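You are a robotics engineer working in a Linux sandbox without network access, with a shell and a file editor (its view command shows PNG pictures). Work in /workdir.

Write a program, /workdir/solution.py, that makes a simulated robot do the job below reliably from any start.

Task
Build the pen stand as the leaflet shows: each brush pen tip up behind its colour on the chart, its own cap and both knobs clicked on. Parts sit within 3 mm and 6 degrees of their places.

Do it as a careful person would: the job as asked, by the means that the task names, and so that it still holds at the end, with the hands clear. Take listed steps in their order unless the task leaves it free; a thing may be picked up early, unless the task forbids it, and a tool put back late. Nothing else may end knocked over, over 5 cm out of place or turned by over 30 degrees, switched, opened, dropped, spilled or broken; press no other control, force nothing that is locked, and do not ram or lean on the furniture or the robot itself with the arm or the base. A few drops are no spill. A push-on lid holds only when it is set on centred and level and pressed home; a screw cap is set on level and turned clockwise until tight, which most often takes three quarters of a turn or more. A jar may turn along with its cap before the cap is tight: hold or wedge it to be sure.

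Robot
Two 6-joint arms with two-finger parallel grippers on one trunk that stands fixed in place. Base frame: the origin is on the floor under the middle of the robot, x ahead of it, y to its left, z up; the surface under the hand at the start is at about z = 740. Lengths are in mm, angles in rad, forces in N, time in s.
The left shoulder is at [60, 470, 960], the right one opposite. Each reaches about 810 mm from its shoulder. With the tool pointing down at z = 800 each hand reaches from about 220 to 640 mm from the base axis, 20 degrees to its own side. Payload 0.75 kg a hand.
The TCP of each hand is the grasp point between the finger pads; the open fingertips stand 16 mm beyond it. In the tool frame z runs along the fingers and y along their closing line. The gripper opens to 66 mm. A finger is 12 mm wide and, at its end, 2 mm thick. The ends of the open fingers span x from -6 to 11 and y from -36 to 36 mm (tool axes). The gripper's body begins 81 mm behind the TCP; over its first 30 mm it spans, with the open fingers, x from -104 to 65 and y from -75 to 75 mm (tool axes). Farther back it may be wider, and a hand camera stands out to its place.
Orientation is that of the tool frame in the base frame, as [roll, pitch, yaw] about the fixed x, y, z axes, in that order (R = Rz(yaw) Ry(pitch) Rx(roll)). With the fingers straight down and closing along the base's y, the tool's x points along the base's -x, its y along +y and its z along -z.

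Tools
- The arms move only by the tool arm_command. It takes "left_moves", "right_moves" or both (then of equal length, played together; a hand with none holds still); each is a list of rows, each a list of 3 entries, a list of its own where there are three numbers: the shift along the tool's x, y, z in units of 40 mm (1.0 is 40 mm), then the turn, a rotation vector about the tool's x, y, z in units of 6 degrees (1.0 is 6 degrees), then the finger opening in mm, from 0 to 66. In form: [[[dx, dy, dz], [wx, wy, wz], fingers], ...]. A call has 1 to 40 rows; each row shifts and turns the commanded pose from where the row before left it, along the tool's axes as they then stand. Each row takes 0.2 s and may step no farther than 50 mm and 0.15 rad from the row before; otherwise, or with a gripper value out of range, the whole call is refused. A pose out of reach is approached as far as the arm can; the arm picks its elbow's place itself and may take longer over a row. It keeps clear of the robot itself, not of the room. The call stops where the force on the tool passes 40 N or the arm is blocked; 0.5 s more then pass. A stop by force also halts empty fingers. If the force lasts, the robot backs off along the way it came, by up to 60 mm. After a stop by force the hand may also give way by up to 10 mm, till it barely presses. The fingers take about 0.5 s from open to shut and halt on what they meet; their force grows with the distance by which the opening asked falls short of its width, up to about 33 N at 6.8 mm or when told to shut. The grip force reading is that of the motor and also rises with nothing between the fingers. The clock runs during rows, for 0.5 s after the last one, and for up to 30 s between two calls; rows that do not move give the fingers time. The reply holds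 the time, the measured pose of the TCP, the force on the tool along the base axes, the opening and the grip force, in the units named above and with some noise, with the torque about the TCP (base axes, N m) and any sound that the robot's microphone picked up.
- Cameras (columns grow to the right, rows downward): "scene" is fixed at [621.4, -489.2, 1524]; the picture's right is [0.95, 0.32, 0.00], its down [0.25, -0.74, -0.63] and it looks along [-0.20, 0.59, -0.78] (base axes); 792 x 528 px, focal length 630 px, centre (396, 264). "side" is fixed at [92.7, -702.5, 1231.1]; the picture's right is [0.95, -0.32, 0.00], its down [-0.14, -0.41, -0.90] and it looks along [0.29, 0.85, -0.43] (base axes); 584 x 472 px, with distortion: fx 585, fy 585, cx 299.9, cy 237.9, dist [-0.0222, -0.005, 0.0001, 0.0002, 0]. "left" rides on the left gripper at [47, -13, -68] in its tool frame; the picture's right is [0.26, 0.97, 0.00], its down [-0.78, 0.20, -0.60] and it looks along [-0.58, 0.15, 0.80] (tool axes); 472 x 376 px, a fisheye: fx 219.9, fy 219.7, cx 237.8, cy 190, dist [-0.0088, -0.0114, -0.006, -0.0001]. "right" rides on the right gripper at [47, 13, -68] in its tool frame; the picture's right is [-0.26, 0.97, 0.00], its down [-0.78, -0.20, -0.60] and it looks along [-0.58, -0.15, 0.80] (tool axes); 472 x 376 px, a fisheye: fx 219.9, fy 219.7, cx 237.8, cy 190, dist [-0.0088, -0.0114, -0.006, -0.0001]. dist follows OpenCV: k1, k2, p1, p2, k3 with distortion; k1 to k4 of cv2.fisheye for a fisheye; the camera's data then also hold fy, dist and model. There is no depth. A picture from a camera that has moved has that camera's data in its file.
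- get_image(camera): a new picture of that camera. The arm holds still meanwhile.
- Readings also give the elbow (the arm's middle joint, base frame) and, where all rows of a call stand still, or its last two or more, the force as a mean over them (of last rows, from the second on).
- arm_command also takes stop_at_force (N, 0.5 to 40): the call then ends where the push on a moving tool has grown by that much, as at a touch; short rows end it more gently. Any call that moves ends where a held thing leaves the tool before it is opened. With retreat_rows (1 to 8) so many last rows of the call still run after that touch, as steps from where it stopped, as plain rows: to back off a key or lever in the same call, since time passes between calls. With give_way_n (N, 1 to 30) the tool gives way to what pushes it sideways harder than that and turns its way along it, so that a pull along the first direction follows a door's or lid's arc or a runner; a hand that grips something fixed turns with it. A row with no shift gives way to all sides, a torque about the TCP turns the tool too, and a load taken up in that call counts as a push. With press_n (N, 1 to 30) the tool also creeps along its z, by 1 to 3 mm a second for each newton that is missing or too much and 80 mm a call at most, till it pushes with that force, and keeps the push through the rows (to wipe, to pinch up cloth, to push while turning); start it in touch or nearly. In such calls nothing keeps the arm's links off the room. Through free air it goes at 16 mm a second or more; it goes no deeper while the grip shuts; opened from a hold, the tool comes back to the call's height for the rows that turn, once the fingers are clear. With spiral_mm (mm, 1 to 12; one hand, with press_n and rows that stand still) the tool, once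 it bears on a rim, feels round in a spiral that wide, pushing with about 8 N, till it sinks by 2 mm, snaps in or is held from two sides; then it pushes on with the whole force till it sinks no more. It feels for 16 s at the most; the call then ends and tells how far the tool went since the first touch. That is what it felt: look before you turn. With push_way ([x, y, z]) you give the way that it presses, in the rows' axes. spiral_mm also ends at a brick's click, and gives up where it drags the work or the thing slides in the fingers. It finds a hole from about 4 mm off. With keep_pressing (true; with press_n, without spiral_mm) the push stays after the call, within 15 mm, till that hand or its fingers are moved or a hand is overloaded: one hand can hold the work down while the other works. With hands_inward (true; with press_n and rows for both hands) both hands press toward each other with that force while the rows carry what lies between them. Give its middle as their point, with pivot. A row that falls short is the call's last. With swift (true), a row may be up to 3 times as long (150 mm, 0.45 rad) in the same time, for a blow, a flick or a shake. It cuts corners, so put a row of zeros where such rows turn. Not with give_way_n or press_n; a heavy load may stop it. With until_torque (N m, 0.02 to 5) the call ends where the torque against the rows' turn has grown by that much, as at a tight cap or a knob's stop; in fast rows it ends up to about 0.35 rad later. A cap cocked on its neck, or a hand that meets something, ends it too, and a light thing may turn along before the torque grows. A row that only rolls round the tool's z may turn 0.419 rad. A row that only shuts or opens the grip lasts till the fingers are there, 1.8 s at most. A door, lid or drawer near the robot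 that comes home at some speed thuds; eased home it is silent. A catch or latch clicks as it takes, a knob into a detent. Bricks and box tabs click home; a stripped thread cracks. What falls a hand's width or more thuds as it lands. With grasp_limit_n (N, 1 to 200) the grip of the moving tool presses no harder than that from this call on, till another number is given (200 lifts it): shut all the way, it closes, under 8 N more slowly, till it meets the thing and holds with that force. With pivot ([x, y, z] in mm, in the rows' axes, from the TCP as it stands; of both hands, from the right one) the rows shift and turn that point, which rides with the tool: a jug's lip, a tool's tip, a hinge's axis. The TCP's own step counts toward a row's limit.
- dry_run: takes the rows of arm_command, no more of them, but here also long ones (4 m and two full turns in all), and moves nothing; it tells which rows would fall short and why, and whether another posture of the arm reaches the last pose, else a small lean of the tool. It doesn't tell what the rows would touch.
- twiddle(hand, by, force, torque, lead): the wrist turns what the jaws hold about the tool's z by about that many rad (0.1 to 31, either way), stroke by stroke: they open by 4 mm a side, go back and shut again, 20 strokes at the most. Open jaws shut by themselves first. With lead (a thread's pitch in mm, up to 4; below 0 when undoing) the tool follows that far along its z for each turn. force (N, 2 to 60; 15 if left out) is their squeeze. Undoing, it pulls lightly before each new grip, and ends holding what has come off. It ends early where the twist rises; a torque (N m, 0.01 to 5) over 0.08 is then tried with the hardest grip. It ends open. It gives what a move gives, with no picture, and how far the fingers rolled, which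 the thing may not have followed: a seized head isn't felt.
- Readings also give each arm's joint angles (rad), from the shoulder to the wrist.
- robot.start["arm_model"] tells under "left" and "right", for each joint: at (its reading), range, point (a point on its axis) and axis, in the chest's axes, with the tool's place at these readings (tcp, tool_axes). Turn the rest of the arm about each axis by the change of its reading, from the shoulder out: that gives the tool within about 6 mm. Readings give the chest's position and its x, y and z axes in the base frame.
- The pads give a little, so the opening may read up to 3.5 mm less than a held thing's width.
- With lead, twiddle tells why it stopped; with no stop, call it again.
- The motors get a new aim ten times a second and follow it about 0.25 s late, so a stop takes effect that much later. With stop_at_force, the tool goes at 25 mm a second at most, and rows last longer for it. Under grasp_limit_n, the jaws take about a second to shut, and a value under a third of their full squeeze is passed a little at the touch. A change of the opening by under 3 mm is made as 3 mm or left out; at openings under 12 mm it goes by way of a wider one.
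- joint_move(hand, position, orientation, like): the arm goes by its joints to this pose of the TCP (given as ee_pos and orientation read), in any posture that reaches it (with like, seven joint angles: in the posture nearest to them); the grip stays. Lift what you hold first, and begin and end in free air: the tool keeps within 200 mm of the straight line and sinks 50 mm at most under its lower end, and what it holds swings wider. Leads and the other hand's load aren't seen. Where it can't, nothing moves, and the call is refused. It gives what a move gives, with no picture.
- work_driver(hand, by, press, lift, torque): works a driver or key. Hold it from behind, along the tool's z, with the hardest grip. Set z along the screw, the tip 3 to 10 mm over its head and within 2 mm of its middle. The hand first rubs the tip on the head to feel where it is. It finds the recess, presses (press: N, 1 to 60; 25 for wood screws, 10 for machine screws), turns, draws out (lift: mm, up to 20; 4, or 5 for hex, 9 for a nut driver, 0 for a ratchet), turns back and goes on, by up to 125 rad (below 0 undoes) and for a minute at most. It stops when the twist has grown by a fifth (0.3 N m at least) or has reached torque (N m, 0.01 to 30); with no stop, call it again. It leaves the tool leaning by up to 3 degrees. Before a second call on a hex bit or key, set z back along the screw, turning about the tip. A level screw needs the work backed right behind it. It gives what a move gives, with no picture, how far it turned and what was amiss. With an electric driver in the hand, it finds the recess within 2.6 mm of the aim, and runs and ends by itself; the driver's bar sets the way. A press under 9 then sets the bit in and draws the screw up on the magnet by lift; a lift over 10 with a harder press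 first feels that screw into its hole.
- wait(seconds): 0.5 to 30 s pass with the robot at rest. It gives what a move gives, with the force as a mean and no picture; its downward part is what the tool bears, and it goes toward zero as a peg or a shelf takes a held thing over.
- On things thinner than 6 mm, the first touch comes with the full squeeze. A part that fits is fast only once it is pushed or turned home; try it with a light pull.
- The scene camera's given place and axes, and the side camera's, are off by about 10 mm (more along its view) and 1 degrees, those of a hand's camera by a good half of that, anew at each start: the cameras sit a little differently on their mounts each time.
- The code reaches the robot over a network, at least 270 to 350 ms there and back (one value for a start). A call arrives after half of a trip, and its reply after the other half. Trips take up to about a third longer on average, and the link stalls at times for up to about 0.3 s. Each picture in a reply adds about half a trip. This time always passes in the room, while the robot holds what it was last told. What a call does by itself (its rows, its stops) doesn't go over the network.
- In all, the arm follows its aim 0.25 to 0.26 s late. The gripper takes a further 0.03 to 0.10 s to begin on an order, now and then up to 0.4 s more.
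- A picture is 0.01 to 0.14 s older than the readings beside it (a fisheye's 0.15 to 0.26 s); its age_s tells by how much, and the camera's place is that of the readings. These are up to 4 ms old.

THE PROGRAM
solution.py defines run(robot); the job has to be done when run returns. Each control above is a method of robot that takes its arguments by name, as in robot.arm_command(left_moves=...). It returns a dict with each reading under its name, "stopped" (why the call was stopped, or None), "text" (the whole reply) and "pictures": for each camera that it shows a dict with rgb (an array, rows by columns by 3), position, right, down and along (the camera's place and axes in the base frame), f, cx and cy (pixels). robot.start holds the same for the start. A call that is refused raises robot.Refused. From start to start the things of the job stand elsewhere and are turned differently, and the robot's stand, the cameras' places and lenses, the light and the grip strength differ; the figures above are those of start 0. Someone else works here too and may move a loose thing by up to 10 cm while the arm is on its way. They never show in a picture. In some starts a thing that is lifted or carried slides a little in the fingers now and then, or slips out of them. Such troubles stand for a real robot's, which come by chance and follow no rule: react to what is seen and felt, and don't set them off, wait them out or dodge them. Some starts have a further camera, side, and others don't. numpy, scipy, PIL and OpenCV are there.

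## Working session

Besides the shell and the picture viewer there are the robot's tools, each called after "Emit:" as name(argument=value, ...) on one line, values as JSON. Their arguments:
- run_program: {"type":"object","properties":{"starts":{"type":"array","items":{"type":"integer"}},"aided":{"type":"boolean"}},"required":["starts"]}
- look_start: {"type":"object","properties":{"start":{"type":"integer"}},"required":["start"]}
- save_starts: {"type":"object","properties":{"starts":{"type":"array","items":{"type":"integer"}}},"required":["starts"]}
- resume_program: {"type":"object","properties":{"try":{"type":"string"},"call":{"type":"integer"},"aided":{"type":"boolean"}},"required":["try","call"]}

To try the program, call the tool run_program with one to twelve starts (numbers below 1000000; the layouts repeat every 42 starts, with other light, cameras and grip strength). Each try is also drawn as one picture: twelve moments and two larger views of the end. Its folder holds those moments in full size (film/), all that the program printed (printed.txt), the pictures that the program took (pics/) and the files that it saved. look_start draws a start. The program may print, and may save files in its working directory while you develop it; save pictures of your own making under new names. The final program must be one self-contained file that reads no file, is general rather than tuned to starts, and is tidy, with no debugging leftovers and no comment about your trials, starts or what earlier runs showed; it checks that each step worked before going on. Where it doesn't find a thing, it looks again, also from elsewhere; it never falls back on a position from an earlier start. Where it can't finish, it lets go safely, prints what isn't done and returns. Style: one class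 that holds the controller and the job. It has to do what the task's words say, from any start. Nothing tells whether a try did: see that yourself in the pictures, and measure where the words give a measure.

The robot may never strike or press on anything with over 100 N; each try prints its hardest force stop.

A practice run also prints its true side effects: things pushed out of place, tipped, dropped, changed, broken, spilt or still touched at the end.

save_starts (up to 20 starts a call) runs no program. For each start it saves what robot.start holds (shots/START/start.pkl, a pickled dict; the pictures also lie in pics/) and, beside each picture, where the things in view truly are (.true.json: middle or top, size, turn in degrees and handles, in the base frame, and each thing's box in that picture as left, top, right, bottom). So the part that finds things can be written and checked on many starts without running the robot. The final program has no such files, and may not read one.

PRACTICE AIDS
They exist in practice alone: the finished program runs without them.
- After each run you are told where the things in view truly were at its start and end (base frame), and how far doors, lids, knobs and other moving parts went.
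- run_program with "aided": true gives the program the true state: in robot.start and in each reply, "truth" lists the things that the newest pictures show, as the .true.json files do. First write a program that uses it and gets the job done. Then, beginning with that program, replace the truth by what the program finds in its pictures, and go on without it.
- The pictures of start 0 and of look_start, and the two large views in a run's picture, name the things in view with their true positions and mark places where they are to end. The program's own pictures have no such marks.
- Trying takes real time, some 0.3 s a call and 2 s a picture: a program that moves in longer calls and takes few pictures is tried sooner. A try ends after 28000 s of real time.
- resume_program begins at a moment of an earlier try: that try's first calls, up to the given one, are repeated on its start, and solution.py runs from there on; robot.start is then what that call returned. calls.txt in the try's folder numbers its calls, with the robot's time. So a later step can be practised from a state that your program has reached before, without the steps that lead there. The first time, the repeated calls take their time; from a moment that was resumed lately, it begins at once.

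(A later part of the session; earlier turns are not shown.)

```bash
cd /workdir; cat src/a_geometry.py src/b_shapes.py
```

```text
"""Builds the pen stand with two arms, guided by the two hand cameras.

Models of the parts are fitted to the edges in the pictures. One Kalman filter
holds the places of all parts along with the errors of the joints and of the
camera mounts, so the robot calibrates itself while it works. Lengths are in mm,
poses are 4 x 4 matrices, and a small motion is a shift followed by a rotation
vector, both in the axes of the thing that moves.
"""
from contextlib import suppress
from functools import lru_cache
from itertools import product
from types import SimpleNamespace

import cv2
import numpy as np
from numpy import radians
from numpy.linalg import inv, norm
from scipy.linalg import block_diag
from scipy.optimize import lsq_linear
from scipy.spatial import ConvexHull
from scipy.spatial.transform import Rotation

TABLE = 740.0
HANDS = ("left", "right")
OTHER = {"left": "right", "right": "left"}
SIDE = {"left": -1.0, "right": 1.0}
OPEN = 66.0


class Record(SimpleNamespace):
    """A bag of values that equals only itself."""
    __eq__, __ne__, __hash__ = object.__eq__, object.__ne__, object.__hash__


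class Trouble(Exception):
    """A step did not work out."""


class Lost(Trouble):
    """A part is not where it was thought to be."""

    def __init__(self, part):
        super().__init__(f"the {part.name} is not where it should be")
        self.part = part


class Blocked(Trouble):
    """A hand has met something on its way."""

    def __init__(self, hand):
        super().__init__(f"the {hand} hand has met something")
        self.hand = hand


# ---------------------------------------------------------------- poses

def frame(axes=np.eye(3), origin=(0, 0, 0)):
    pose = np.eye(4)
    pose[:3, :3], pose[:3, 3] = axes, origin
    return pose


def shift(x=0.0, y=0.0, z=0.0):
    return frame(origin=(x, y, z))


def turn(axis, angle):
    i, j = {"x": (1, 2), "y": (2, 0), "z": (0, 1)}[axis]
    pose = np.eye(4)
    pose[i, i] = pose[j, j] = np.cos(angle)
    pose[j, i], pose[i, j] = np.sin(angle), -np.sin(angle)
    return pose


def motion(step):
    return frame(cv2.Rodrigues(np.array(step[3:], float))[0], step[:3])


def between(a, b):
    """The motion that takes pose a to pose b."""
    step = inv(a) @ b
    return np.r_[step[:3, 3], Rotation.from_matrix(step[:3, :3]).as_rotvec()]


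def adjoint(pose):
    """Carries a small motion from the axes of a pose to those it is given in."""
    x, y, z = pose[:3, 3]
    out = block_diag(pose[:3, :3], pose[:3, :3])
    out[:3, 3:] = np.array([[0, -z, y], [z, 0, -x], [-y, x, 0]]) @ pose[:3, :3]
    return out


def apply(pose, points):
    return np.asarray(points) @ pose[:3, :3].T + pose[:3, 3]


def unit(vectors):
    return vectors / (norm(vectors, axis=-1, keepdims=True) + 1e-12)


def spread(mm, degrees):
    """Standard deviations of a pose, one or three for the shift and for the turn."""
    return np.r_[np.ones(3) * mm, np.ones(3) * radians(degrees)]


# ---------------------------------------------------------------- the arms

UPPER_ARM, FOREARM, WRIST_TO_TCP, ELBOW_BEND = 305.9, 300.0, 199.7, 0.197
LOWEST = np.array([-3.0, -1.75, 0.1, -2.9, 0.25, -2.9])
HIGHEST = np.array([3.0, 1.19, 3.0, 2.9, 2.1, 2.9])
LIMITS = np.array([[-3.04, -1.8, 0.49, -3.04, -1.8, -3.04], [3.04, 1.225, 3.1, 3.04, 2.19, 3.04]])
REACH = 596.0
STIFFNESS = 1000 * np.array([280, 280, 220, 120, 140, 100])  # N mm per rad


def shoulder(hand):
    return np.array([60.0, -470.0 * SIDE[hand], 960.0])


def links(hand, q):
    """The frames at the six joints, and the tool's pose."""
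    side = SIDE[hand]
    steps = (shift(*shoulder(hand)) @ turn("z", side * q[0]),
             turn("y", q[1] + ELBOW_BEND),
             shift(z=UPPER_ARM) @ turn("y", q[2] - ELBOW_BEND),
             shift(z=FOREARM) @ turn("z", side * q[3]),
             turn("y", q[4]), turn("z", side * q[5]), shift(z=WRIST_TO_TCP))
    frames = [steps[0]]
    for step in steps[1:]:
        frames.append(frames[-1] @ step)
    return frames


def forward(hand, q):
    return links(hand, q)[-1]


def jacobian(hand, q):
    """The tool's small motion for a turn of each joint."""
    *joints, tool = links(hand, q)
    up, across = np.array([0, 0, 0, 0, 0, SIDE[hand]]), np.array([0, 0, 0, 0, 1, 0])
    back = inv(tool)
    return np.array([adjoint(back @ joint) @ axis for joint, axis in
                     zip(joints, (up, across, across, up, across, up))]).T


def inverse(hand, tool, reach=REACH):
    """Joint angles for a pose of the tool, or None if there are none."""
    side = SIDE[hand]
    x, y, z = wrist = tool[:3, 3] - WRIST_TO_TCP * tool[:3, 2] - shoulder(hand)
    span = norm(wrist)
    if not 170 < span < reach:
        return None
    heading, pitch = np.arctan2(y, x), np.arctan2(np.hypot(x, y), z)
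    excess = UPPER_ARM ** 2 - FOREARM ** 2
    upper = pitch - np.arccos((span ** 2 + excess) / (2 * UPPER_ARM * span)) - ELBOW_BEND
    lower = pitch + np.arccos((span ** 2 - excess) / (2 * FOREARM * span))
    m = (turn("z", heading) @ turn("y", lower)).T @ tool
    q = np.array([side * heading, upper, lower - upper, side * np.arctan2(m[1, 2], m[0, 2]),
                  np.arccos(np.clip(m[2, 2], -1, 1)), side * np.arctan2(m[2, 1], -m[2, 0])])
    slack = 0.1 * (reach > REACH)
    return q if (q > LOWEST - slack).all() and (q < HIGHEST + slack).all() else None


def approach(hand, q, tool):
    """Joint angles near q that bring the tool to a pose near its own, as far as they can."""
    weights = 1 / spread(1, 0.5)
    for _ in range(4):
        slopes = np.r_[jacobian(hand, q) * weights[:, None], 5.5 * np.eye(6)]
        wanted = np.r_[between(forward(hand, q), tool) * weights, np.zeros(6)]
        room = np.clip(LIMITS[0] - q, -0.1, -1e-6), np.clip(LIMITS[1] - q, 1e-6, 0.1)
        q = q + lsq_linear(slopes, wanted, room, method="bvls").x
    return q


def play(hand, q):
    """Where the joints come to rest from their aim after turning forward, and backward."""
    frames = links(hand, q)
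    load = np.hypot(*(np.mean([frames[k][:2, 3] for k in (2, 3, 6)], 0) - shoulder(hand)[:2]))
    sag = radians([0, load / 340 - 0.6, 0, 0, 0.15, 0])
    friction = radians([0.12, load / 690 + 0.22, 0.36, 0.12, 0.15, 0.12])
    return np.array([sag - friction, sag + friction])


def pointing(heading, lean, roll=0.0):
    """The tool leaning from straight down toward a heading, all in degrees."""
    return (turn("z", radians(heading)) @ turn("y", radians(180 - lean))
            @ turn("z", radians(roll)))


def rest_posture(hand):
    return inverse(hand, shift(340, -330 * SIDE[hand], 1000) @ pointing(0, 10))


def subdivided(hand, a, b, pace):
    """Postures from after a up to b, no farther apart than one row may step."""
    probes = [forward(hand, q) for q in np.linspace(a, b, 5)]
    steps = np.array([between(*pair) for pair in zip(probes, probes[1:])])
    count = max(4 * norm(steps[:, :3], axis=1).max() / pace, abs(b - a).max() / 0.18,
                4 * norm(steps[:, 3:], axis=1).max() / 0.125)
    return np.linspace(a, b, int(count) + 2)[1:]


# ---------------------------------------------------------------- materials

COLOURS = ("red", "orange", "yellow", "green", "blue", "purple", "pink")
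PAINT = {"red": (215, 45, 40), "orange": (240, 135, 40), "yellow": (240, 215, 55),
         "green": (60, 165, 65), "blue": (40, 100, 205), "purple": (130, 55, 185),
         "pink": (240, 125, 185)}

# For each material, the mix of red, green and blue that drops across its outline.
TINT = {name: unit(np.array(rgb) - np.mean(rgb)) for name, rgb in PAINT.items()}
TINT.update(cream=np.array([0.5, 0.4, 0.1]), tan=np.array([0.7, 0.0, -0.9]),
            white=np.array([0.0, 0.3, 0.7]), black=np.array([-1.0, -0.2, 0.5]),
            dark=np.array([-0.5, -0.3, -0.2]), facet=np.array([0.5, 0.4, 0.1]),
            card=np.array([0.5, 0.4, 0.1]))
# Other materials are also told by any change of colour, as shade may darken them.
BY_TINT_ALONE = ("cream", "dark", "facet")
# Edges that are often faint: of white, and between two faces of one material.
FAINT = ("white", "facet")

# Least and greatest hue in degrees and least and greatest saturation: first as the
# material is, then as it comes out where the picture is overexposed.
HUES = {"red": ((-9, 8, 0.5, 1), (-10, 8, 0.32, 1)),
        "orange": ((19, 36, 0.62, 1), (36, 52, 0.24, 1)),
        "yellow": ((48, 64, 0.5, 1), (58, 70, 0.25, 1)),
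        "green": ((105, 145, 0.35, 1), (105, 140, 0.3, 1)),
        "blue": ((205, 232, 0.45, 1), (190, 230, 0.35, 1)),
        "purple": ((255, 288, 0.35, 1), (258, 295, 0.3, 1)),
        "pink": ((308, 340, 0.25, 0.6), (293, 335, 0.14, 0.6)),
        "tan": ((27, 44, 0.33, 0.62), (32, 65, 0.16, 0.55)),
        "brown": ((10, 27, 0.25, 0.62), (15, 30, 0.2, 0.4))}


# ---------------------------------------------------------------- shapes

def oblong(x0, x1, y0, y1, z):
    return np.array([(x0, y0, z), (x1, y0, z), (x1, y1, z), (x0, y1, z)], float)


def ring(radius, z, count=10):
    angles = np.arange(count) * 2 * np.pi / count
    return np.c_[radius * np.cos(angles), radius * np.sin(angles), np.full(count, z)]


def block(x0, x1, y0, y1, z0, z1):
    return oblong(x0, x1, y0, y1, z0), oblong(x0, x1, y0, y1, z1)


def drum(radius, z0, z1, top_radius=None):
    return ring(1.03 * radius, z0), ring(1.03 * (top_radius or radius), z1)


def solid(*pieces, pitch=7.0):
    """Convex pieces, each between two polygons, as planes and as points on their edges."""
    planes, cloud = [], []
    for low, high in pieces:
        planes.append(np.unique(ConvexHull(np.r_[low, high]).equations.round(4), axis=0))
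        for a, b in zip(np.r_[low, low, high],
                        np.r_[high, np.roll(low, 1, 0), np.roll(high, 1, 0)]):
            cloud.append(np.linspace(a, b, int(norm(b - a) / pitch) + 1, endpoint=False))
    return Record(planes=planes, cloud=np.unique(np.vstack(cloud), axis=0))


def gather(posed):
    """Joins (solid, pose) pairs into one solid with its planes in one table."""
    planes, cloud = [], []
    for body, pose in posed:
        back = inv(pose)
        planes += [piece @ back for piece in body.planes]
        cloud.append(apply(pose, body.cloud))
    return Record(planes=planes, cloud=np.vstack(cloud), table=np.vstack(planes),
                  starts=np.cumsum([0] + [len(piece) for piece in planes[:-1]]))


def distance(points, body):
    """How far each point at least lies from a gathered solid; below 0 inside."""
    heights = np.float32(body.table) @ np.float32(np.c_[points, np.ones(len(points))].T)
    ends = np.r_[body.starts[1:], len(heights)]
    return np.min([heights[a:b].max(0) for a, b in zip(body.starts, ends)], 0)


def hidden(eye, points, body):
    """Which points a gathered solid hides from the eye."""
    rays = points - eye
    rays *= 1 - 2.5 / norm(rays, axis=1, keepdims=True)
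    height = (body.table @ np.r_[eye, 1])[:, None]
    slope = body.table[:, :3] @ rays.T + 1e-9
    crossing = -height / slope
    enter = np.maximum.reduceat(np.where(slope < 0, crossing, 0), body.starts)
    leave = np.minimum.reduceat(np.where(slope > 0, crossing, 1), body.starts)
    return (np.maximum(enter, 0) < np.minimum(leave, 1)).any(0)


def line(a, b, outward, material, pitch=2.5):
    """Samples of an edge: points, tangents, the way out of the material, the material."""
    a, b = np.array(a, float), np.array(b, float)
    count = int(np.clip(norm(b - a) / pitch, 1, 36))
    points = a + (b - a) * (np.arange(count)[:, None] + 0.5) / count
    return points, np.tile(unit(b - a), (count, 1)), np.tile(outward, (count, 1)), material


def hole(x, y, z, radius):
    inward = -ring(1, 0, 16)
    return (x, y, z) - radius * inward, np.cross((0, 0, 1), inward), inward, "cream"


def turned_edges(profile, eye):
    """What shows of a turned part: its outline and the borders of its colours."""
    faces = [(np.array(a[:2], float), np.array(b[:2], float), a[2])
             for a, b in zip(profile, profile[1:])]
    around, up = ring(1, 0, 36), np.array([0.0, 0, 1])
    ways = [unit(b - a) for a, b, _ in faces]
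    seen = [way[1] * (around @ eye - a[0]) - way[0] * (eye[2] - a[1]) > 0
            for way, (a, _, _) in zip(ways, faces)]
    edges = []
    for k, (a, b, material) in enumerate(faces):
        dr, dz = ways[k]
        cosine = (a[0] + dr * (eye[2] - a[1]) / max(dz, 1e-6)) / np.hypot(*eye[:2])
        if abs(cosine) < 1 and norm(b - a) > 3 and material:
            for angle in np.arctan2(eye[1], eye[0]) + np.arccos(cosine) * np.array([-1, 1]):
                out = np.array([np.cos(angle), np.sin(angle), 0])
                edges.append(line(a[0] * out + a[1] * up, b[0] * out + b[1] * up,
                                  dz * out - dr * up, material, 2.0))
        for step, (radius, z) in ((-1, a), (1, b)):
            if radius > 3 and material:
                j = k + step
                convex = step * (dr * ways[j][1] - dz * ways[j][0]) > 0
                border = material in COLOURS and faces[j][2] != material
                out = around[seen[k] & np.where(seen[j], border, convex and bool(faces[j][2]))]
                edges.append((radius * out + z * up, np.cross(up, out),
                              step * (dr * out + dz * up), material))
    return edges


def turned(profile, *pieces, **more):
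    """A round part. Its profile lists (radius, height, material up to the next entry)."""
    return Record(edges=lambda eye: turned_edges(profile, eye), solid=solid(*pieces),
                  round=True, **more)


def plate(length, width, low, high, material, marks, **more):
    """A flat part, seen by the outline of its top and by the marks on that."""
    corners = oblong(-length / 2, length / 2, -width / 2, width / 2, high)

    def edges(eye):
        found = list(marks)
        for a, b in zip(corners, np.roll(corners, -1, 0)):
            way = unit(b - a)
            out = np.cross(way, (0, 0, 1))
            found.append(line(a + 5 * way, b - 5 * way, out,
                              "facet" if out @ (eye - a) > 0 else material, 5.0))
        return found if eye[2] > high + 10 else []

    body = solid(block(-length / 2, length / 2, -width / 2, width / 2, low, high))
    return Record(edges=edges, solid=body, round=False, **more)


def chart_edges(eye):
    y, card = 1.5 * np.sign(eye[1]), "card" if eye[1] > 40 else "cream"
    found = [line((-109, -y, 40), (109, -y, 40), (0, -y, 1), card, 5.0)]
    found += [line((x, y, 15), (x, y, 38), (x, 0, 0), card) for x in (-112, 112)]
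    for x, colour in zip(PEN_X, COLOURS if y < 0 else ()):
        for s in (-1, 1):
            found += [line((x - 9, y, 26 + 9 * s), (x + 9, y, 26 + 9 * s), (0, 0, s), colour, 4),
                      line((x + 12 * s, y, 20), (x + 12 * s, y, 32), (s, 0, 0), colour, 4)]
    return found


def spots(material, weight, points):
    """Points that tell a part by showing a material (weight above 0) or not showing it."""
    return material, weight, np.array(points, float)


def grips(width, places, leans, depths=(4, 10)):
    """Poses of the tool on a part: at places (x, z, cost), leaning from its upright."""
    return [Record(pose=shift(x, 0, z) @ pointing(0, lean, roll) @ shift(-2.5, 0, -depth),
                   width=width, slack=0, cost=cost + 0.05 * depth + (lean / 75) ** 2 + roll / 400)
            for (x, z, cost), lean, roll, depth in product(places, leans, (0, 180), depths)]


def nudges(height):
    """Poses of the tool with the lowest corner of its shut fingertips on top of a part."""
    return [Record(pose=shift(z=height) @ pointing(0, lean, roll) @ shift(-corner, 0, -15),
                   width=0, slack=0, cost=(lean / 50) ** 2 + roll / 400)
            for lean in range(10, 80, 10) for roll, corner in ((0, 7), (180, 0))]


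def laid_down(middle, radius, yaws):
    return [turn("z", radians(yaw)) @ shift(-middle, 0, radius) @ LYING for yaw in yaws]


def column(z0, z1, count=4):
    return np.linspace((0, 0, z0), (0, 0, z1), count)


def sleeve(radius, z0, z1):
    return np.vstack([ring(radius, z, 4) for z in np.linspace(z0, z1, 3)])


# The foot's frame lies in the middle of its top: x along the holes, the slot toward -y.
PEN_X = 32.0 * np.arange(-3, 4)
PILLAR_X = (-130.0, 130.0)
ROW_Y, SLOT_Y = 8.0, -26.0
HOLE_DEPTH, PEG_LENGTH, DECK_Z, DECK_THICKNESS, CAP_Z = 14.0, 12.0, 40.0, 8.0, 96.0
LYING = turn("y", np.pi / 2)

FOOT = plate(
    294, 76, -24, 0, "cream",
    [hole(x, ROW_Y, 0, 7.5) for x in PEN_X] + [hole(x, ROW_Y, 0, 5) for x in PILLAR_X]
    + [line((-110, SLOT_Y + 1.8 * s, 0), (110, SLOT_Y + 1.8 * s, 0), (0, -s, 0), "cream", 8)
       for s in (-1, 1)],
    spots=[spots("cream", 1, [(x, y, 0) for x in 32 * np.arange(-3.5, 4) for y in (-12, 8, 30)]
                 + [(x, y, 0) for x in (-141, 141) for y in (-28, -10, 28)]),
           spots("cream", -0.5, [(x, ROW_Y, 0) for x in (*PEN_X, *PILLAR_X)]),
           spots("cream", -0.5, [(x, y, 0) for x in (-154, 154) for y in (-25, 0, 25)]
                 + [(x, y, 0) for x in PEN_X for y in (-45, 45)])],
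    rests=[shift(z=24)], rack=None)
DECK = plate(
    290, 32, 0, 8, "tan",
    [hole(x, 0, 8, 7.6) for x in PEN_X] + [hole(x, 0, 8, 4.4) for x in PILLAR_X],
    spots=[spots("tan", 1, [(x, y, 8) for x in (*32 * np.arange(-3.5, 4), -140, 140)
                            for y in (-10, 0, 10)]),
           spots("tan", -0.5, [(x, y, 8) for x in PEN_X for y in (-26, 26)]),
           spots("tan", -0.5, [(x, 0, 8) for x in (*PEN_X, -154, 154, -160, 160)])],
    rests=[shift(z=12), shift()], stopovers=[], entry=19.5, rims=[19.5], home=3, snap=False, pecks=1,
    hangs=[shift(z=19.5)] + [shift(z=10) @ turn("y", tilt) for tilt in (-0.075, 0.075)],
    rack=solid(block(-82, -68, -25, 25, -12, 0), block(68, 82, -25, 25, -12, 0),
               block(-68, 68, -8, 8, -12, 0)),
    grips=grips(32, [(x, 4, (x / 70) ** 2) for x in (0, -25, 25, -50, 50, -102, 102)],
                range(-54, 55, 9), (4, 9)))
CHART = Record(
    edges=chart_edges, solid=solid(block(-112, 112, -1.5, 1.5, 0, 40)), round=False,
    spots=[spots(colour, 1 / 7, [(x + dx, -1.5, 26) for dx in (-6, 0, 6)])
           for x, colour in zip(PEN_X, COLOURS)],
    rests=[shift(z=5)], stopovers=[], entry=6, rims=[6], home=3, snap=False, pecks=1,
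    hangs=[shift(z=7) @ turn("y", tilt) for tilt in (-0.063, 0.063)],
    rack=solid(block(-119, 119, -17, 17, -5, 11)),
    nudges=[Record(pose=shift(end * 122, 0, 29) @ turn("y", end * radians(lean))
                   @ pointing(90, across, roll) @ shift(-3.5, 0, -15),
                   width=0, slack=0, cost=(lean / 40) ** 2 + (across / 30) ** 2)
            for end, lean, across, roll
            in product((-1, 1), (0, 15, 30, 45), range(-40, 41, 10), (0, 180))],
    grips=grips(3, [(x, z, (100 - abs(x)) / 15 + (z - 27) / 10)
                    for x in (-100, 100, -80, 80, -55, 55, -28, 28, 0) for z in (27, 31, 35)],
                range(-48, 49, 8), (9,)))
PILLAR = turned(
    [(0, 0, "tan"), (4.6, 0, "tan"), (4.6, 12, "tan"), (9, 12, "tan"), (9, 52, "tan"),
     (4, 52, "tan"), (4, 69.5, None), (2.5, 71.5, None), (0, 71.5, None)],
    drum(4.6, 0, 12), drum(9, 12, 52), drum(4, 52, 71.5),
    spots=[spots("tan", 1, column(14, 62, 5)), spots("tan", -1, sleeve(19, 16, 60))],
    rests=[shift(), shift(z=9) @ LYING], entry=12, rims=[12], home=0.5, snap=False,
    pecks=0, rack=None, hangs=[shift(z=12)],
    stopovers=[shift()] + laid_down(35, 9, (-90, 90, 180)),
    grips=grips(18, [(0, 26, 0), (0, 31, 0.5), (0, 37, 1.5), (0, 45, 3)],
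                (0, 15, 27, 38, 48, 56, 64, 76, 90))
    + grips(18, [(0, 22, 1), (0, 30, 0)], (110, 125, 140), (8,))
    + grips(18, [(0, 48, 5)], (42, 48, 52, 56, 60, 64), (10,)))
KNOB = turned(
    [(0, 0, "black"), (9.5, 0, "black"), (9.5, 13, "black"), (8.4, 16, "black"),
     (5.5, 18, "black"), (0, 18, None)], drum(9.5, 0, 18),
    spots=[spots("black", 1, np.r_[ring(5, 6, 4), ring(4, 12, 4)]),
           spots("black", -1, ring(18, 9, 8)), spots("brown", 0.4, ring(19, 0, 8))],
    rests=[shift(z=16), shift(), shift(z=9.5) @ LYING], entry=12, rims=[11], home=6,
    snap=True, pecks=2, stopovers=[shift()], hangs=[shift(z=11)], rack=None, nudges=nudges(18),
    grips=grips(19, [(0, 9, 0)], (0, 15, 25, 35, 43, 50), (7, 10)))
PEN = {colour: turned(
    [(0, 0, colour), (6, 0, colour), (7, 1, colour), (7, 13, "white"), (7, 85, colour),
     (7, 112, "white"), (5.8, 112, "white"), (5.8, 119, "white"), (2.5, 128, colour),
     (0.5, 137, colour), (0, 137, None)], drum(7, 0, 112), drum(5.8, 112, 137, 1.5),
    spots=[spots(colour, 0.6, column(89, 108)), spots(colour, 0.4, column(4, 9, 2)),
           spots(colour, -0.6, column(25, 73)), spots(colour, -0.4, sleeve(15, 90, 108))],
    rests=[shift(z=18.5) @ LYING, shift(z=7) @ LYING], entry=62, rims=[62, 14], home=3,
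    snap=False, pecks=2, stopovers=laid_down(68, 7, (-50, 0, 50)), hangs=[shift(z=14)],
    rack=solid(block(12.5, 18.5, -22, 22, 10, 106), block(0, 18.5, -22, 22, 10, 27),
               block(0, 18.5, -22, 22, 88, 107)),
    grips=grips(14, [(0, 36, 0.3), (0, 56, 0), (0, 75, 0.2), (0, 81, 0.2), (0, 100, 0)],
                (20, 33, 45, 53, 60, 68, 78, 90, 105, 120), (7, 11))) for colour in COLOURS}
CAP = {colour: turned(
    [(0, 0, colour), (8.5, 0, colour), (7.9, 36, colour), (0, 36, None)], drum(8.5, 0, 36, 7.9),
    spots=[spots(colour, 1, column(5, 31)), spots(colour, -0.6, sleeve(17, 6, 30)),
           spots(colour, -0.4, [(0, 0, -12), (0, 0, 48)])],
    rests=[shift(z=10), shift(), shift(z=18.5) @ LYING, shift(z=8.5) @ LYING], entry=25,
    rims=[8], home=8, snap=True, pecks=1, rack=None, nudges=nudges(36), hangs=[shift(z=8)],
    stopovers=[shift()] + laid_down(18, 8.3, (0, 55, -55, 180)),
    grips=grips(17, [(0, 24, 0), (0, 30, 0.2)], (0, 15, 27, 38, 48, 56, 64, 76, 90), (6, 10))
    + grips(17, [(0, 5, 2), (0, 11, 1), (0, 17, 0.5)], (64, 76, 90), (5, 10))
    + grips(17, [(0, 11, 0)], (110, 122, 132, 142, 155), (7, 11)))
    for colour in COLOURS}
CAP_REVERSED = shift(z=36) @ turn("x", np.pi)
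PEG = solid(block(-20, 20, -21, 21, 0, 10), drum(5.5, 10, 23))
STAND = solid(block(-300, 182, -700, 700, 600, 843), block(-60, 140, 390, 550, 843, 1010),
              block(-60, 140, -550, -390, 843, 1010), pitch=25)
KNOB_RACK = solid(block(-27, 87, -57, 57, -16, 0))
# The chart goes in with either lower corner first, short of the slot's end. It is let go
# with that corner halfway in, and leaning off the deck, which leaves room for a finger.
CHART_ENTRIES = [shift(end * 108.5, 0, HOLE_DEPTH) @ turn("x", radians(3)) @ shift(z=-6)
                 @ turn("y", end * radians(slope)) @ shift(-end * 112)
                 for end, slope in product((-1, 1), (2.5, 10, 18))]


@lru_cache(maxsize=None)
def gripper(opening, whole=True, fingers=True):
    """The solid of a hand in its tool frame, with or without its body and its fingers."""
    sections = [oblong(-1.5, 8.5, 0, 2, 15), oblong(-18, 17.6, 4, 21.7, -30),
                oblong(-30, 28, 7, 34, -62)]
    pieces = []
    for side in (-1, 1):
        cuts = [(section + (0, opening / 2, 0)) * (1, side, 1) for section in sections]
        pieces += zip(cuts, cuts[1:])
    reach = opening / 2 + 34
    body = (block(-30, 27, -reach, reach, -80, -62), block(-37, 32, -75, 75, -110, -79),
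            block(-110, -37, -28, 28, -140, -92), block(32, 63, -28, 28, -105, -70),
            block(-40, 35, -38, 38, -225, -110))
    return solid(*pieces * fingers, *body * whole, pitch=10.0 if whole else 4.0)


def finger_edges(opening):
    """The sharp edges of a hand's own fingers, as its camera sees them."""
    found = []
    for side in (-1, 1):
        def at(x, y, z):
            return x, side * (opening / 2 + y), z
        found += [line(at(8.7, 2.3, 14), at(16.5, 19.5, -25), (0, side, 0), "dark", 1.5),
                  line(at(-1.8, -0.07, 13.6), at(-21.3, 5.47, -40), (0, -side, 0), "dark", 2),
                  line(at(-0.5, -0.15, 14.65), at(7.5, -0.06, 14.87), (0, -side, 0), "dark", 1)]
    return found


def clearance(body, pose, scene):
    """The gap between a gathered solid at a pose and a gathered scene with the table."""
    cloud = apply(pose, body.cloud)
    low, high = cloud.min(0) - 30, cloud.max(0) + 30
    near = scene.cloud[((scene.cloud > low) & (scene.cloud < high)).all(1)]
    gap = min(cloud[:, 2].min() - TABLE, distance(cloud, scene).min())
    return min(gap, distance(apply(inv(pose), near), body).min(initial=30))


def ways_round(shape, pose):
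    """A pose, and the same end for end where a lying part looks much alike that way."""
    lying = abs(pose[2, 2]) < 0.8
    return [pose] + [pose @ shift(z=length) @ turn("x", np.pi)
                     for other, length in ((PILLAR, 64), (KNOB, 17)) if lying and shape is other]


def resting_error(shape, pose, mm, degrees, unevenness=0.4):
    """How far a part that rests on something may be off a pose, in its own axes."""
    if abs(pose[2, 2]) > 0.8:
        return spread((mm, mm, unevenness),
                      (unevenness, unevenness, 0 if shape.round else degrees / 2))
    return spread((unevenness, 1.5 * mm, mm), (1.5 * degrees, unevenness, 0))
```

```bash
cd /workdir; cat src/c_pictures.py src/d_filter.py
```

```text
# ---------------------------------------------------------------- pictures

def project(view, points):
    """Pixels of points given in the axes of a fisheye camera."""
    lens = view.lens
    x, y, z = np.moveaxis(points, -1, 0)
    radius = np.hypot(x, y) + 1e-9
    angle = np.minimum(np.arctan2(radius, z), 1.35)
    scale, square = 0.0, angle * angle
    for k in (*lens["dist"][::-1], 1):
        scale = scale * square + float(k)
    scale *= angle / radius
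    return np.stack([lens["cx"] + lens["f"] * x * scale,
                     lens["cy"] + lens["fy"] * y * scale], -1)


def framed(view, pixels):
    """Which pixels lie well within the picture and its circle."""
    height, width = view.rgb.shape[:2]
    u, v = pixels[..., 0], pixels[..., 1]
    return ((u > 4) & (u < width - 5) & (v > 4) & (v < height - 5)
            & (np.hypot(u - view.lens["cx"], v - view.lens["cy"]) < 225))


def sample(image, pixels, how=cv2.INTER_LINEAR):
    pixels = np.float32(pixels)
    return cv2.remap(image, pixels[..., 0], pixels[..., 1], how)


def imaged(view, edges, pose):
    """Edge samples in the picture: pixels, outward normals, and how pixels follow a motion."""
    pixels = project(view, apply(pose, edges.points))
    slopes = np.stack([project(view, apply(pose, edges.points + step)) - pixels
                       for step in 0.01 * np.eye(3)], -1) / 0.01
    along = unit(np.einsum("nij,nj->ni", slopes, edges.tangents))
    normals = along[:, ::-1] * (1, -1)
    normals *= np.sign(np.einsum("ni,nij,nj->n", normals, slopes, edges.outward))[:, None]
    return pixels, normals, np.concatenate([slopes, np.cross(edges.points[:, None], slopes)], 2)


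def edge_offsets(view, pixels, normals, materials, reach):
    """How far out each edge truly lies, and how strong it is there."""
    steps = np.arange(-reach - 1, reach + 1.1, 0.5)
    across = pixels[:, None] + normals[:, None] * steps[:, None]
    along = (normals[:, ::-1] * (1, -1))[:, None]
    colours = sum(sample(view.rgb, across + d * along, cv2.INTER_CUBIC) for d in (-0.8, 0, 0.8))
    change = (colours[:, :-2] - colours[:, 2:]) / 3
    drop = np.einsum("nsc,nc->ns", change, [TINT[material] for material in materials])
    either = ~np.isin(materials, BY_TINT_ALONE)
    drop[either] = np.maximum(drop, 0.3 * norm(change, axis=2))[either]
    before, here, after = drop[:, :-2], drop[:, 1:-1], drop[:, 2:]
    steps = steps[2:-2]
    peaks = here * ((here >= before) & (here >= after))
    best = np.arange(len(pixels)), np.argmax(peaks * np.exp(-(steps / reach) ** 2), 1)
    bend = np.minimum(before[best] - 2 * here[best] + after[best], -1e-6)
    between_steps = np.clip((before[best] - after[best]) / (2 * bend), -1, 1)
    return steps[best[1]] + 0.5 * between_steps, peaks[best]


@lru_cache(maxsize=18)
def slope_map(view, material, blur):
    """The way in which a material's tint drops at each pixel, about 1 long at an edge."""
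    level = cv2.GaussianBlur(view.rgb @ np.float32(TINT[material]), (0, 0), blur)
    slope = -np.dstack([cv2.Sobel(level, -1, 1, 0), cv2.Sobel(level, -1, 0, 1)]) / 8
    return slope / (norm(slope, axis=2, keepdims=True) + 12 / blur)


RANDOM = np.random.default_rng(0)


def rough_fit(view, edges, pose, cov):
    """The likely motion that lays the edges on the picture, by ever narrower random search."""
    pixels, normals, slopes = imaged(view, edges, pose)
    root = np.linalg.cholesky(cov)
    _, sizes, ways = np.linalg.svd((slopes @ root).reshape(-1, 6), full_matrices=False)
    sizes /= np.sqrt(len(pixels))
    if sizes[0] < 1.2:
        return np.zeros(6)
    root = root @ ways.T
    chosen = np.linspace(0, len(pixels) - 1, min(len(pixels), 110)).astype(int)
    count = int(np.clip(150 * np.prod(np.maximum(sizes / 1.5, 1)), 400, 15000))
    guesses = 1.3 * RANDOM.standard_normal((count, 6))
    for blur, scatter in ((2.5, 2.5), (2.5, 1.5), (1.2, 0.8), (1.2, 0.0)):
        steps = guesses @ root.T
        turns = Rotation.from_rotvec(steps[:, 3:]).as_matrix()
        moved = edges.points[chosen] @ turns.transpose(0, 2, 1) + steps[:, None, :3]
        at = project(view, np.float32(apply(pose, moved)))
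        score = -0.006 * (guesses ** 2).sum(1)
        for material in set(edges.materials[chosen]):
            mine = edges.materials[chosen] == material
            found, shade = ((sample(slope_map(view, tint, blur), at[:, mine])
                             * normals[chosen[mine]]).sum(2) for tint in (material, "dark"))
            if material not in BY_TINT_ALONE:
                found = np.maximum(found, 0.6 * abs(shade))
            score += found.sum(1) / len(chosen)
        best = guesses[np.argsort(-score)[:12]]
        noise = np.minimum(0.5, scatter / sizes) * RANDOM.standard_normal((40, 12, 6))
        guesses = np.r_[best, (best + noise).reshape(-1, 6)]
    return root @ best[0]


# Besides its motion, the fit of a thing allows for flaws of the picture, in pixels:
# a slip either way, bloom and, as sheen eats into its colours, the size of a round part.
FLAWS = np.diag(1 / np.array([0.15, 0.15, 0.35, 0.3]) ** 2)
EDGE_NOISE = 0.5


def design_matrix(edges, pixels, normals, slopes):
    """How the edges' offsets follow the motion and the flaws."""
    spokes = pixels - pixels.mean(0)
    growth = edges.round * (normals * spokes).sum(1) / norm(spokes, axis=1).mean()
    return np.c_[np.einsum("ni,nij->nj", normals, slopes), normals, np.ones(len(normals)), growth]


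def information(design, weights):
    """What edges of these weights tell about the motion alone."""
    data = design.T @ (design * weights[:, None]) / EDGE_NOISE ** 2
    return data[:6, :6] - data[:6, 6:] @ inv(data[6:, 6:] + FLAWS) @ data[6:, :6]


def fine_fit(view, edges, pose, cov, step, trust=1.0):
    """Refines a motion. Also gives its information matrix and the share of edges found."""
    prior = block_diag(inv(cov), FLAWS) * EDGE_NOISE ** 2 / trust
    for reach in (4, 3, 2, 2):
        pixels, normals, slopes = imaged(view, edges, pose @ motion(step))
        offsets, strength = edge_offsets(view, pixels, normals, edges.materials, reach)
        design, change = design_matrix(edges, pixels, normals, slopes), np.zeros(10)
        for scale in (reach / 2, reach / 3, reach / 4):
            weights = (np.clip((strength - 3) / 10, 0, 1)
                       / (1 + ((offsets - design @ change) / scale) ** 2))
            change = np.linalg.solve(design.T @ (design * weights[:, None]) + prior,
                                     design.T @ (weights * offsets) - prior[:, :6] @ step)
        step = step + change[:6]
    change[6:] = np.clip(change[6:], -0.8, 0.8)
    found = (strength > 4) & (abs(offsets - design @ change) < 0.9)
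    sides = sample(view.rgb, pixels[:, None] + normals[:, None] * np.array([[-2], [2]]))
    burnt = ~found & (sides[..., :2].min((1, 2)) > 235)
    share = np.average(found, weights=edges.worth * (1 - 0.9 * burnt))
    return step, information(design, trust * weights), share


def within(values, low, high, fringe):
    """1 from low to high, fading to 0 over a fringe."""
    return np.clip(1 + np.minimum(values - low, high - values) / fringe, 0, 1)


def in_hue(rgb, low, high, palest, fullest):
    """How well each pixel lies in a range of hue and saturation, from 0 to 1."""
    red, green, blue = rgb = np.moveaxis(rgb, 2, 0)
    hue = np.degrees(np.arctan2(0.866 * (green - blue), red - (green + blue) / 2))
    saturation = np.ptp(rgb, axis=0) / (rgb.max(0) + 15)
    return (within((hue - low + 90) % 360 - 90, 0, high - low, 7)
            * within(saturation, palest, fullest, 0.1))


@lru_cache(maxsize=130)
def likeness(view, material):
    """How much each pixel looks like a material, from 0 to 255."""
    rgb, exposed = view.rgb / view.cast, view.rgb / view.white
    value = rgb.max(2)
    if material == "cream":
        like = np.minimum(rgb[..., :2].mean(2) / np.percentile(value, 95), 1)
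    elif material == "black":
        grey = within(np.ptp(rgb, axis=2) / (value + 15), 0, 0.15, 0.1)
        like = within(value / view.brightness, 0, 0.55, 0.25) * grey
    else:
        plain, burnt = HUES[material]
        pale = 0.8 * within(exposed.max(2), 0.95, 9, 0.25)
        like = np.maximum(in_hue(rgb, *plain), pale * in_hue(255 * exposed, *burnt))
    return np.uint8(255 * like)


def evidence(views, material, points):
    """How much the views, near ones above all, show a material at a table of points: 0 to 1."""
    total, count = np.zeros((2, *points.shape[:2]), np.float32)
    for view in views:
        rays = apply(np.float32(inv(view.pose)), np.float32(points))
        pixels = project(view, rays)
        weight = sample(view.free, pixels) * 300 ** 2 / (rays ** 2).sum(-1)
        total += sample(likeness(view, material), pixels) * weight
        count += weight
    return total / (255 * (count + 0.3))


def resemblance(shape, pose, views):
    """How well the colours in the views agree with a shape at a pose."""
    return sum(weight * evidence(views, material, apply(pose, points)[None]).mean()
               for material, weight, points in shape.spots)


def hollowness(view, face):
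    """The logarithm of how much brighter the rim of a cap's end shows than its middle."""
    middle, rim = (sample(view.rgb, project(view, apply(face, ring(radius, 0, 24)))[None]).max(2)
                   for radius in (2.5, 6.3))
    return np.log((np.median(rim) + 10) / (middle.mean() + 10))


# The part of the table that is searched.
CELL = 3.0
GRID = np.stack(np.meshgrid(np.arange(180, 820, CELL), np.arange(-560, 520, CELL), TABLE,
                            indexing="ij"), -1)[:, :, 0]


def candidates(shape, views, near, roam, racked):
    """Resting poses in which a shape agrees with the colours in the views, best first.

    Its first rest is the likeliest, where the table's cells may have a rack for that.
    """
    levels, found = {}, []
    unlikely = (norm(GRID[..., :2] - near, axis=2) / roam) ** 2
    rows, columns = unlikely.shape
    for rest in shape.rests:
        upright = shape.round and rest[2, 2] > 0.9
        best, yaws = np.zeros((2, rows, columns), np.float32)
        for yaw in radians(np.arange(0, 1 if upright else 360, 10 if shape.round else 3)):
            score = np.zeros_like(best)
            for material, weight, points in shape.spots:
                for x, y, z in apply(turn("z", yaw) @ rest, points):
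                    height = 6 * max(round(z / 6), 0)
                    if (material, height) not in levels:
                        level = evidence(views, material, GRID + (0, 0, height))
                        levels[material, height] = np.pad(level, 60)
                    i, j = 60 + round(x / CELL), 60 + round(y / CELL)
                    level = levels[material, height][i:i + rows, j:j + columns]
                    score += weight / len(points) * level
            yaws[score > best], best = yaw, np.maximum(score, best)
        peaks = np.argwhere((best == cv2.dilate(best, np.ones((7, 7)))) & (best > 0.08))
        if rest is shape.rests[0]:
            best = best + np.where(racked | (shape is PILLAR), 0.1, -0.2) - unlikely
        else:
            best = best - 0.15 * upright * racked - unlikely
        found += [(best[i, j], shift(*GRID[i, j]) @ turn("z", yaws[i, j]) @ rest)
                  for i, j in peaks]
    return sorted(found, key=lambda pair: -pair[0])


# ---------------------------------------------------------------- the robot and its job

JOINT_ERROR = radians([1.2, 0.6, 0.6, 3.0, 2.0, 3.0])
MOUNT_ERROR = spread((4.5, 4.5, 8), 0.6)
WOBBLE = spread(0.5, 0.15)
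SWAY = spread((0.6, 0.9, 0.2), (0.6, 0.1, 0.25))  # of the deck on its pillars
MODEL_ERROR = spread(0.06, 0.05)

SURE = 0.95  # the quality of a find that needs no further search


class PenStand:
    """The controller of both arms, and the job."""

    def __init__(self, robot):
        self.robot = robot
        self.cov = np.zeros((0, 0))
        self.nodes = []
        self.arms = {hand: self.new_arm(hand) for hand in HANDS}
        self.foot = self.new_node("foot", FOOT)
        self.pillars = [self.new_node("pillar", PILLAR) for _ in PILLAR_X]
        self.deck = self.new_node("deck", DECK)
        self.knobs = [self.new_node("knob", KNOB) for _ in PILLAR_X]
        self.chart = self.new_node("chart", CHART)
        self.pens = [self.new_node(colour + " pen", PEN[colour]) for colour in COLOURS]
        self.caps = [self.new_node(colour + " cap", CAP[colour]) for colour in COLOURS]
        self.parts, self.done = [node for node in self.nodes if node.shape], [self.foot]
        unexplored = solid(block(150, 900, -900, 900, 0, 75), pitch=300)
        self.furniture, self.kit = [(unexplored, shift(z=TABLE)), (STAND, np.eye(4))], None
        self.racked = np.ones(GRID.shape[:2], bool)
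        self.lenses = {hand: robot.start["pictures"][hand] for hand in HANDS}
        self.reading, self.clicked, self.shunned, self.stalls = robot.start, False, [], 0
        self.adopt(robot.start)

    # ------------------------------------------------------------ what is where

    def new_node(self, name, shape=None, parent=None, local=None, error=np.zeros(6)):
        """Adds six states to the filter: the pose of a thing in its parent's frame."""
        node = Record(name=name, shape=shape, parent=parent, local=local, misses=[],
                      at=slice(len(self.cov), len(self.cov) + 6))
        self.cov = block_diag(self.cov, np.diag(error ** 2))
        self.nodes.append(node)
        return node

    def new_arm(self, hand):
        start, picture = self.robot.start, self.robot.start["pictures"][hand]
        axes = np.array([picture[way] for way in ("right", "down", "along")]).T
        camera = frame(Rotation.from_matrix(axes).as_matrix(), picture["position"])
        q = self.read_joints(start, hand)
        mount = inv(forward(hand, q)) @ camera
        joints = self.new_node("joints", error=JOINT_ERROR)
        tool = self.new_node("tool", None, hand, np.eye(4), WOBBLE)
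        return Record(
            q=q, width=OPEN, opening=OPEN, offsets=np.zeros(6), joints=joints,
            tool=tool, camera=self.new_node("camera", None, tool, mount, MOUNT_ERROR),
            aim=q - play(hand, q).mean(0), more_play=np.zeros((2, 6)), holds=None, grip=None)

    @staticmethod
    def read_joints(reading, hand):
        """The six joint angles, steadied by the finer reading of the tool's pose."""
        axes = Rotation.from_euler("xyz", reading[hand + "_orientation"]).as_matrix()
        read = frame(axes, reading[hand + "_ee_pos"])
        q = np.delete(reading[hand + "_joint angles"], 2)
        slopes, stiffness = jacobian(hand, q), np.diag(1 / spread(0.1, 0.03) ** 2)
        return q + np.linalg.solve(slopes.T @ stiffness @ slopes + np.eye(6) / 0.001 ** 2,
                                   slopes.T @ stiffness @ between(forward(hand, q), read))

    def adopt(self, reading):
        for hand, arm in self.arms.items():
            arm.width = reading[hand + "_gripper_width"]
            self.suppose(hand, self.read_joints(reading, hand))

    def suppose(self, hand, q):
        """Takes an arm to stand at these readings. Its wobble fades as it moves."""
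        arm = self.arms[hand]
        moved, arm.q = abs(q - arm.q).max(), q
        if moved > 0.0015:
            self.fade(arm.tool, np.eye(4), 0.9 * np.exp(-moved / 0.6), WOBBLE)

    def fade(self, node, usual, kept, error):
        """Keeps a share of how far a node is off its usual pose, and allows for new errors."""
        node.local = usual @ motion(kept * between(usual, node.local))
        self.cov[node.at] *= kept
        self.cov[:, node.at] *= kept
        self.loosen(node, np.sqrt(1 - kept ** 2) * error)

    def pose(self, node):
        if node.parent is None:
            return node.local
        if node.parent in HANDS:
            arm = self.arms[node.parent]
            return forward(node.parent, arm.q + arm.offsets) @ node.local
        return self.pose(node.parent) @ node.local

    def middle(self, part):
        return apply(self.pose(part), part.shape.solid.cloud.mean(0))

    def sensitivity(self, node):
        """How a node's pose follows the states of the filter."""
        rows = np.zeros((6, len(self.cov)))
        if node.parent in HANDS:
            arm = self.arms[node.parent]
            rows[:, arm.joints.at] = jacobian(node.parent, arm.q + arm.offsets)
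        elif node.parent:
            rows = adjoint(inv(node.local)) @ self.sensitivity(node.parent)
        rows[:, node.at] += np.eye(6)
        return rows

    def relation(self, base, node):
        """A node's pose in another's frame, and how that follows the states."""
        pose = inv(self.pose(base)) @ self.pose(node)
        return pose, self.sensitivity(node) - adjoint(inv(pose)) @ self.sensitivity(base)

    def loosen(self, node, error):
        self.cov[node.at, node.at] += np.diag(error ** 2)

    def assume(self, node, parent, local, error):
        """Forgets what was known of a node and starts from a new guess."""
        node.parent, node.local = parent, local
        self.cov[node.at] = self.cov[:, node.at] = 0
        self.loosen(node, error)

    def correct(self, change):
        for arm in self.arms.values():
            arm.offsets = arm.offsets + change[arm.joints.at]
        for node in self.nodes:
            if node.local is not None:
                node.local = node.local @ motion(change[node.at])

    def narrow(self, rows, told):
        """Lessens the uncertainty by the information that a picture told about a pose."""
        shared = rows @ self.cov
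        cov = shared @ rows.T + np.diag(MODEL_ERROR ** 2)
        self.cov = self.cov - shared.T @ np.linalg.solve(np.eye(6) + told @ cov, told) @ shared
        self.cov = (self.cov + self.cov.T) / 2

    def belief(self):
        return (self.cov.copy(), [(node.parent, node.local) for node in self.nodes],
                [(arm.offsets, arm.q) for arm in self.arms.values()])

    def believe(self, belief):
        self.cov = belief[0].copy()
        for node, (parent, local) in zip(self.nodes, belief[1]):
            node.parent, node.local = parent, local
        for arm, (offsets, q) in zip(self.arms.values(), belief[2]):
            arm.offsets, arm.q = offsets, q

    def solids(self, but=(), seen_by=None):
        """The hands and all known parts as (solid, pose) pairs."""
        things = [(arm.tool, gripper(round(arm.width + 1.4 * bool(arm.holds)), hand != seen_by))
                  for hand, arm in self.arms.items()]
        things += [(part, part.shape.solid) for part in self.parts if part.local is not None]
        return [(body, self.pose(node)) for node, body in things if node not in but]

    # ------------------------------------------------------------ seeing

    def take_view(self, hand):
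        picture = self.robot.get_image(camera=hand)["pictures"][hand]
        return self.new_view(hand, picture, self.reading)

    def new_view(self, hand, picture, reading):
        rgb = cv2.GaussianBlur(np.float32(picture["rgb"]), (0, 0), 0.6)
        return Record(hand=hand, rgb=rgb, lens=picture, reading=reading,
                      pose=self.pose(self.arms[hand].camera))

    def prepare(self, view):
        """Readies a view for a search: where hands do not block it, and the table's colour."""
        self.adopt(view.reading)
        view.pose = self.pose(self.arms[view.hand].camera)
        height, width = view.rgb.shape[:2]
        pixels = np.dstack(np.meshgrid(np.arange(0, width, 4), np.arange(0, height, 4))) + 1.5
        flat = (pixels - (view.lens["cx"], view.lens["cy"])) / view.lens["f"]
        angle = norm(flat, axis=2, keepdims=True)
        rays = np.dstack([unit(flat) * np.sin(angle), np.cos(angle)]).reshape(-1, 3)
        hands = gather(self.solids(self.parts, view.hand))
        blocked = hidden(view.pose[:3, 3], apply(view.pose, 400 * rays), hands)
        free = np.float32(framed(view, pixels) & ~blocked.reshape(angle.shape[:2]))
        free = cv2.erode(free, np.ones((3, 3)))
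        downward = (rays @ view.pose[2, :3] < -0.7).reshape(free.shape)
        table = np.median(view.rgb[1::4, 1::4][(free > 0) & downward], axis=0)
        view.brightness, view.cast = table.mean(), table / table.mean()
        view.white = np.maximum(np.percentile(view.rgb, 99.5, axis=(0, 1)), 215)
        view.free = cv2.resize(free, (width, height))
        self.adopt(self.reading)
        return view

    def outline(self, view, node, pose):
        """The edges of a node, at a pose in the camera's frame, that the picture can show."""
        eye = inv(pose)[:3, 3]
        arm = self.arms[view.hand]
        groups = node.shape.edges(eye) if node.shape else finger_edges(arm.width)
        if not groups:
            return None
        points, tangents, outward = (np.vstack([g[k] for g in groups]) for k in range(3))
        materials = np.concatenate([[g[3]] * len(g[0]) for g in groups])
        aside = np.cross(tangents, points - eye)
        keep = framed(view, project(view, apply(pose, points)))
        keep &= norm(aside, axis=1) > 0.15 * norm(points - eye, axis=1)
        aside = unit(aside) * np.sign((aside * outward).sum(1, keepdims=True))
        aside *= 2.2 * norm(points - eye, axis=1, keepdims=True) / view.lens["f"]
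        is_round = bool(node.shape and node.shape.round)
        if is_round:
            keep &= ~hidden(eye, points + aside, gather([(node.shape.solid, np.eye(4))]))
        others, world = gather(self.solids([node], view.hand)), self.pose(arm.camera) @ pose
        for side in (aside, -aside):
            keep[keep] &= ~hidden(apply(world, eye), apply(world, (points + side)[keep]), others)
        if keep.sum() < 10:
            return None
        return Record(points=points[keep], tangents=tangents[keep], outward=outward[keep],
                      materials=materials[keep], worth=1 - 0.8 * np.isin(materials[keep], FAINT),
                      round=is_round)

    def match(self, view, node, enough=0.55):
        """Fits a node to a picture and, if it fits, learns from that.

        Gives the share of its edges that were found, or None if it is out of sight.
        """
        camera, before = self.arms[view.hand].camera, self.belief()
        # A part in the camera's own hand shows the same errors in every picture.
        trust = 0.25 if node is self.arms[view.hand].holds else 1.0
        for last in (False, True):
            pose, rows = self.relation(camera, node)
            cov = rows @ self.cov @ rows.T + np.diag(MODEL_ERROR ** 2)
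            edges, fits = self.outline(view, node, pose), []
            guesses = [rough_fit(view, edges, pose, cov) if edges and not last else np.zeros(6)]
            if node in (self.foot, self.deck) and cov[0, 0] > 4 ** 2 and not last:
                # A row of holes also fits when it is one hole off.
                guesses += [guesses[0] + (pitch, 0, 0, 0, 0, 0) for pitch in (-32, 32)]
            for step in guesses:
                if step.any():
                    edges = self.outline(view, node, pose @ motion(step))
                if edges:
                    fits.append(fine_fit(view, edges, pose, cov, step, trust))
            if not fits:
                self.believe(before)
                return None
            step, told, share = max(fits, key=lambda fit: fit[2])
            pull = np.linalg.solve(cov, step)
            if share < enough or step @ pull > 40:
                self.believe(before)
                return min(share, enough - 0.01)
            self.correct(self.cov @ rows.T @ pull)
            if (abs(step) < spread(3, 1.5)).all():
                break
        self.narrow(rows, told)
        return share
```

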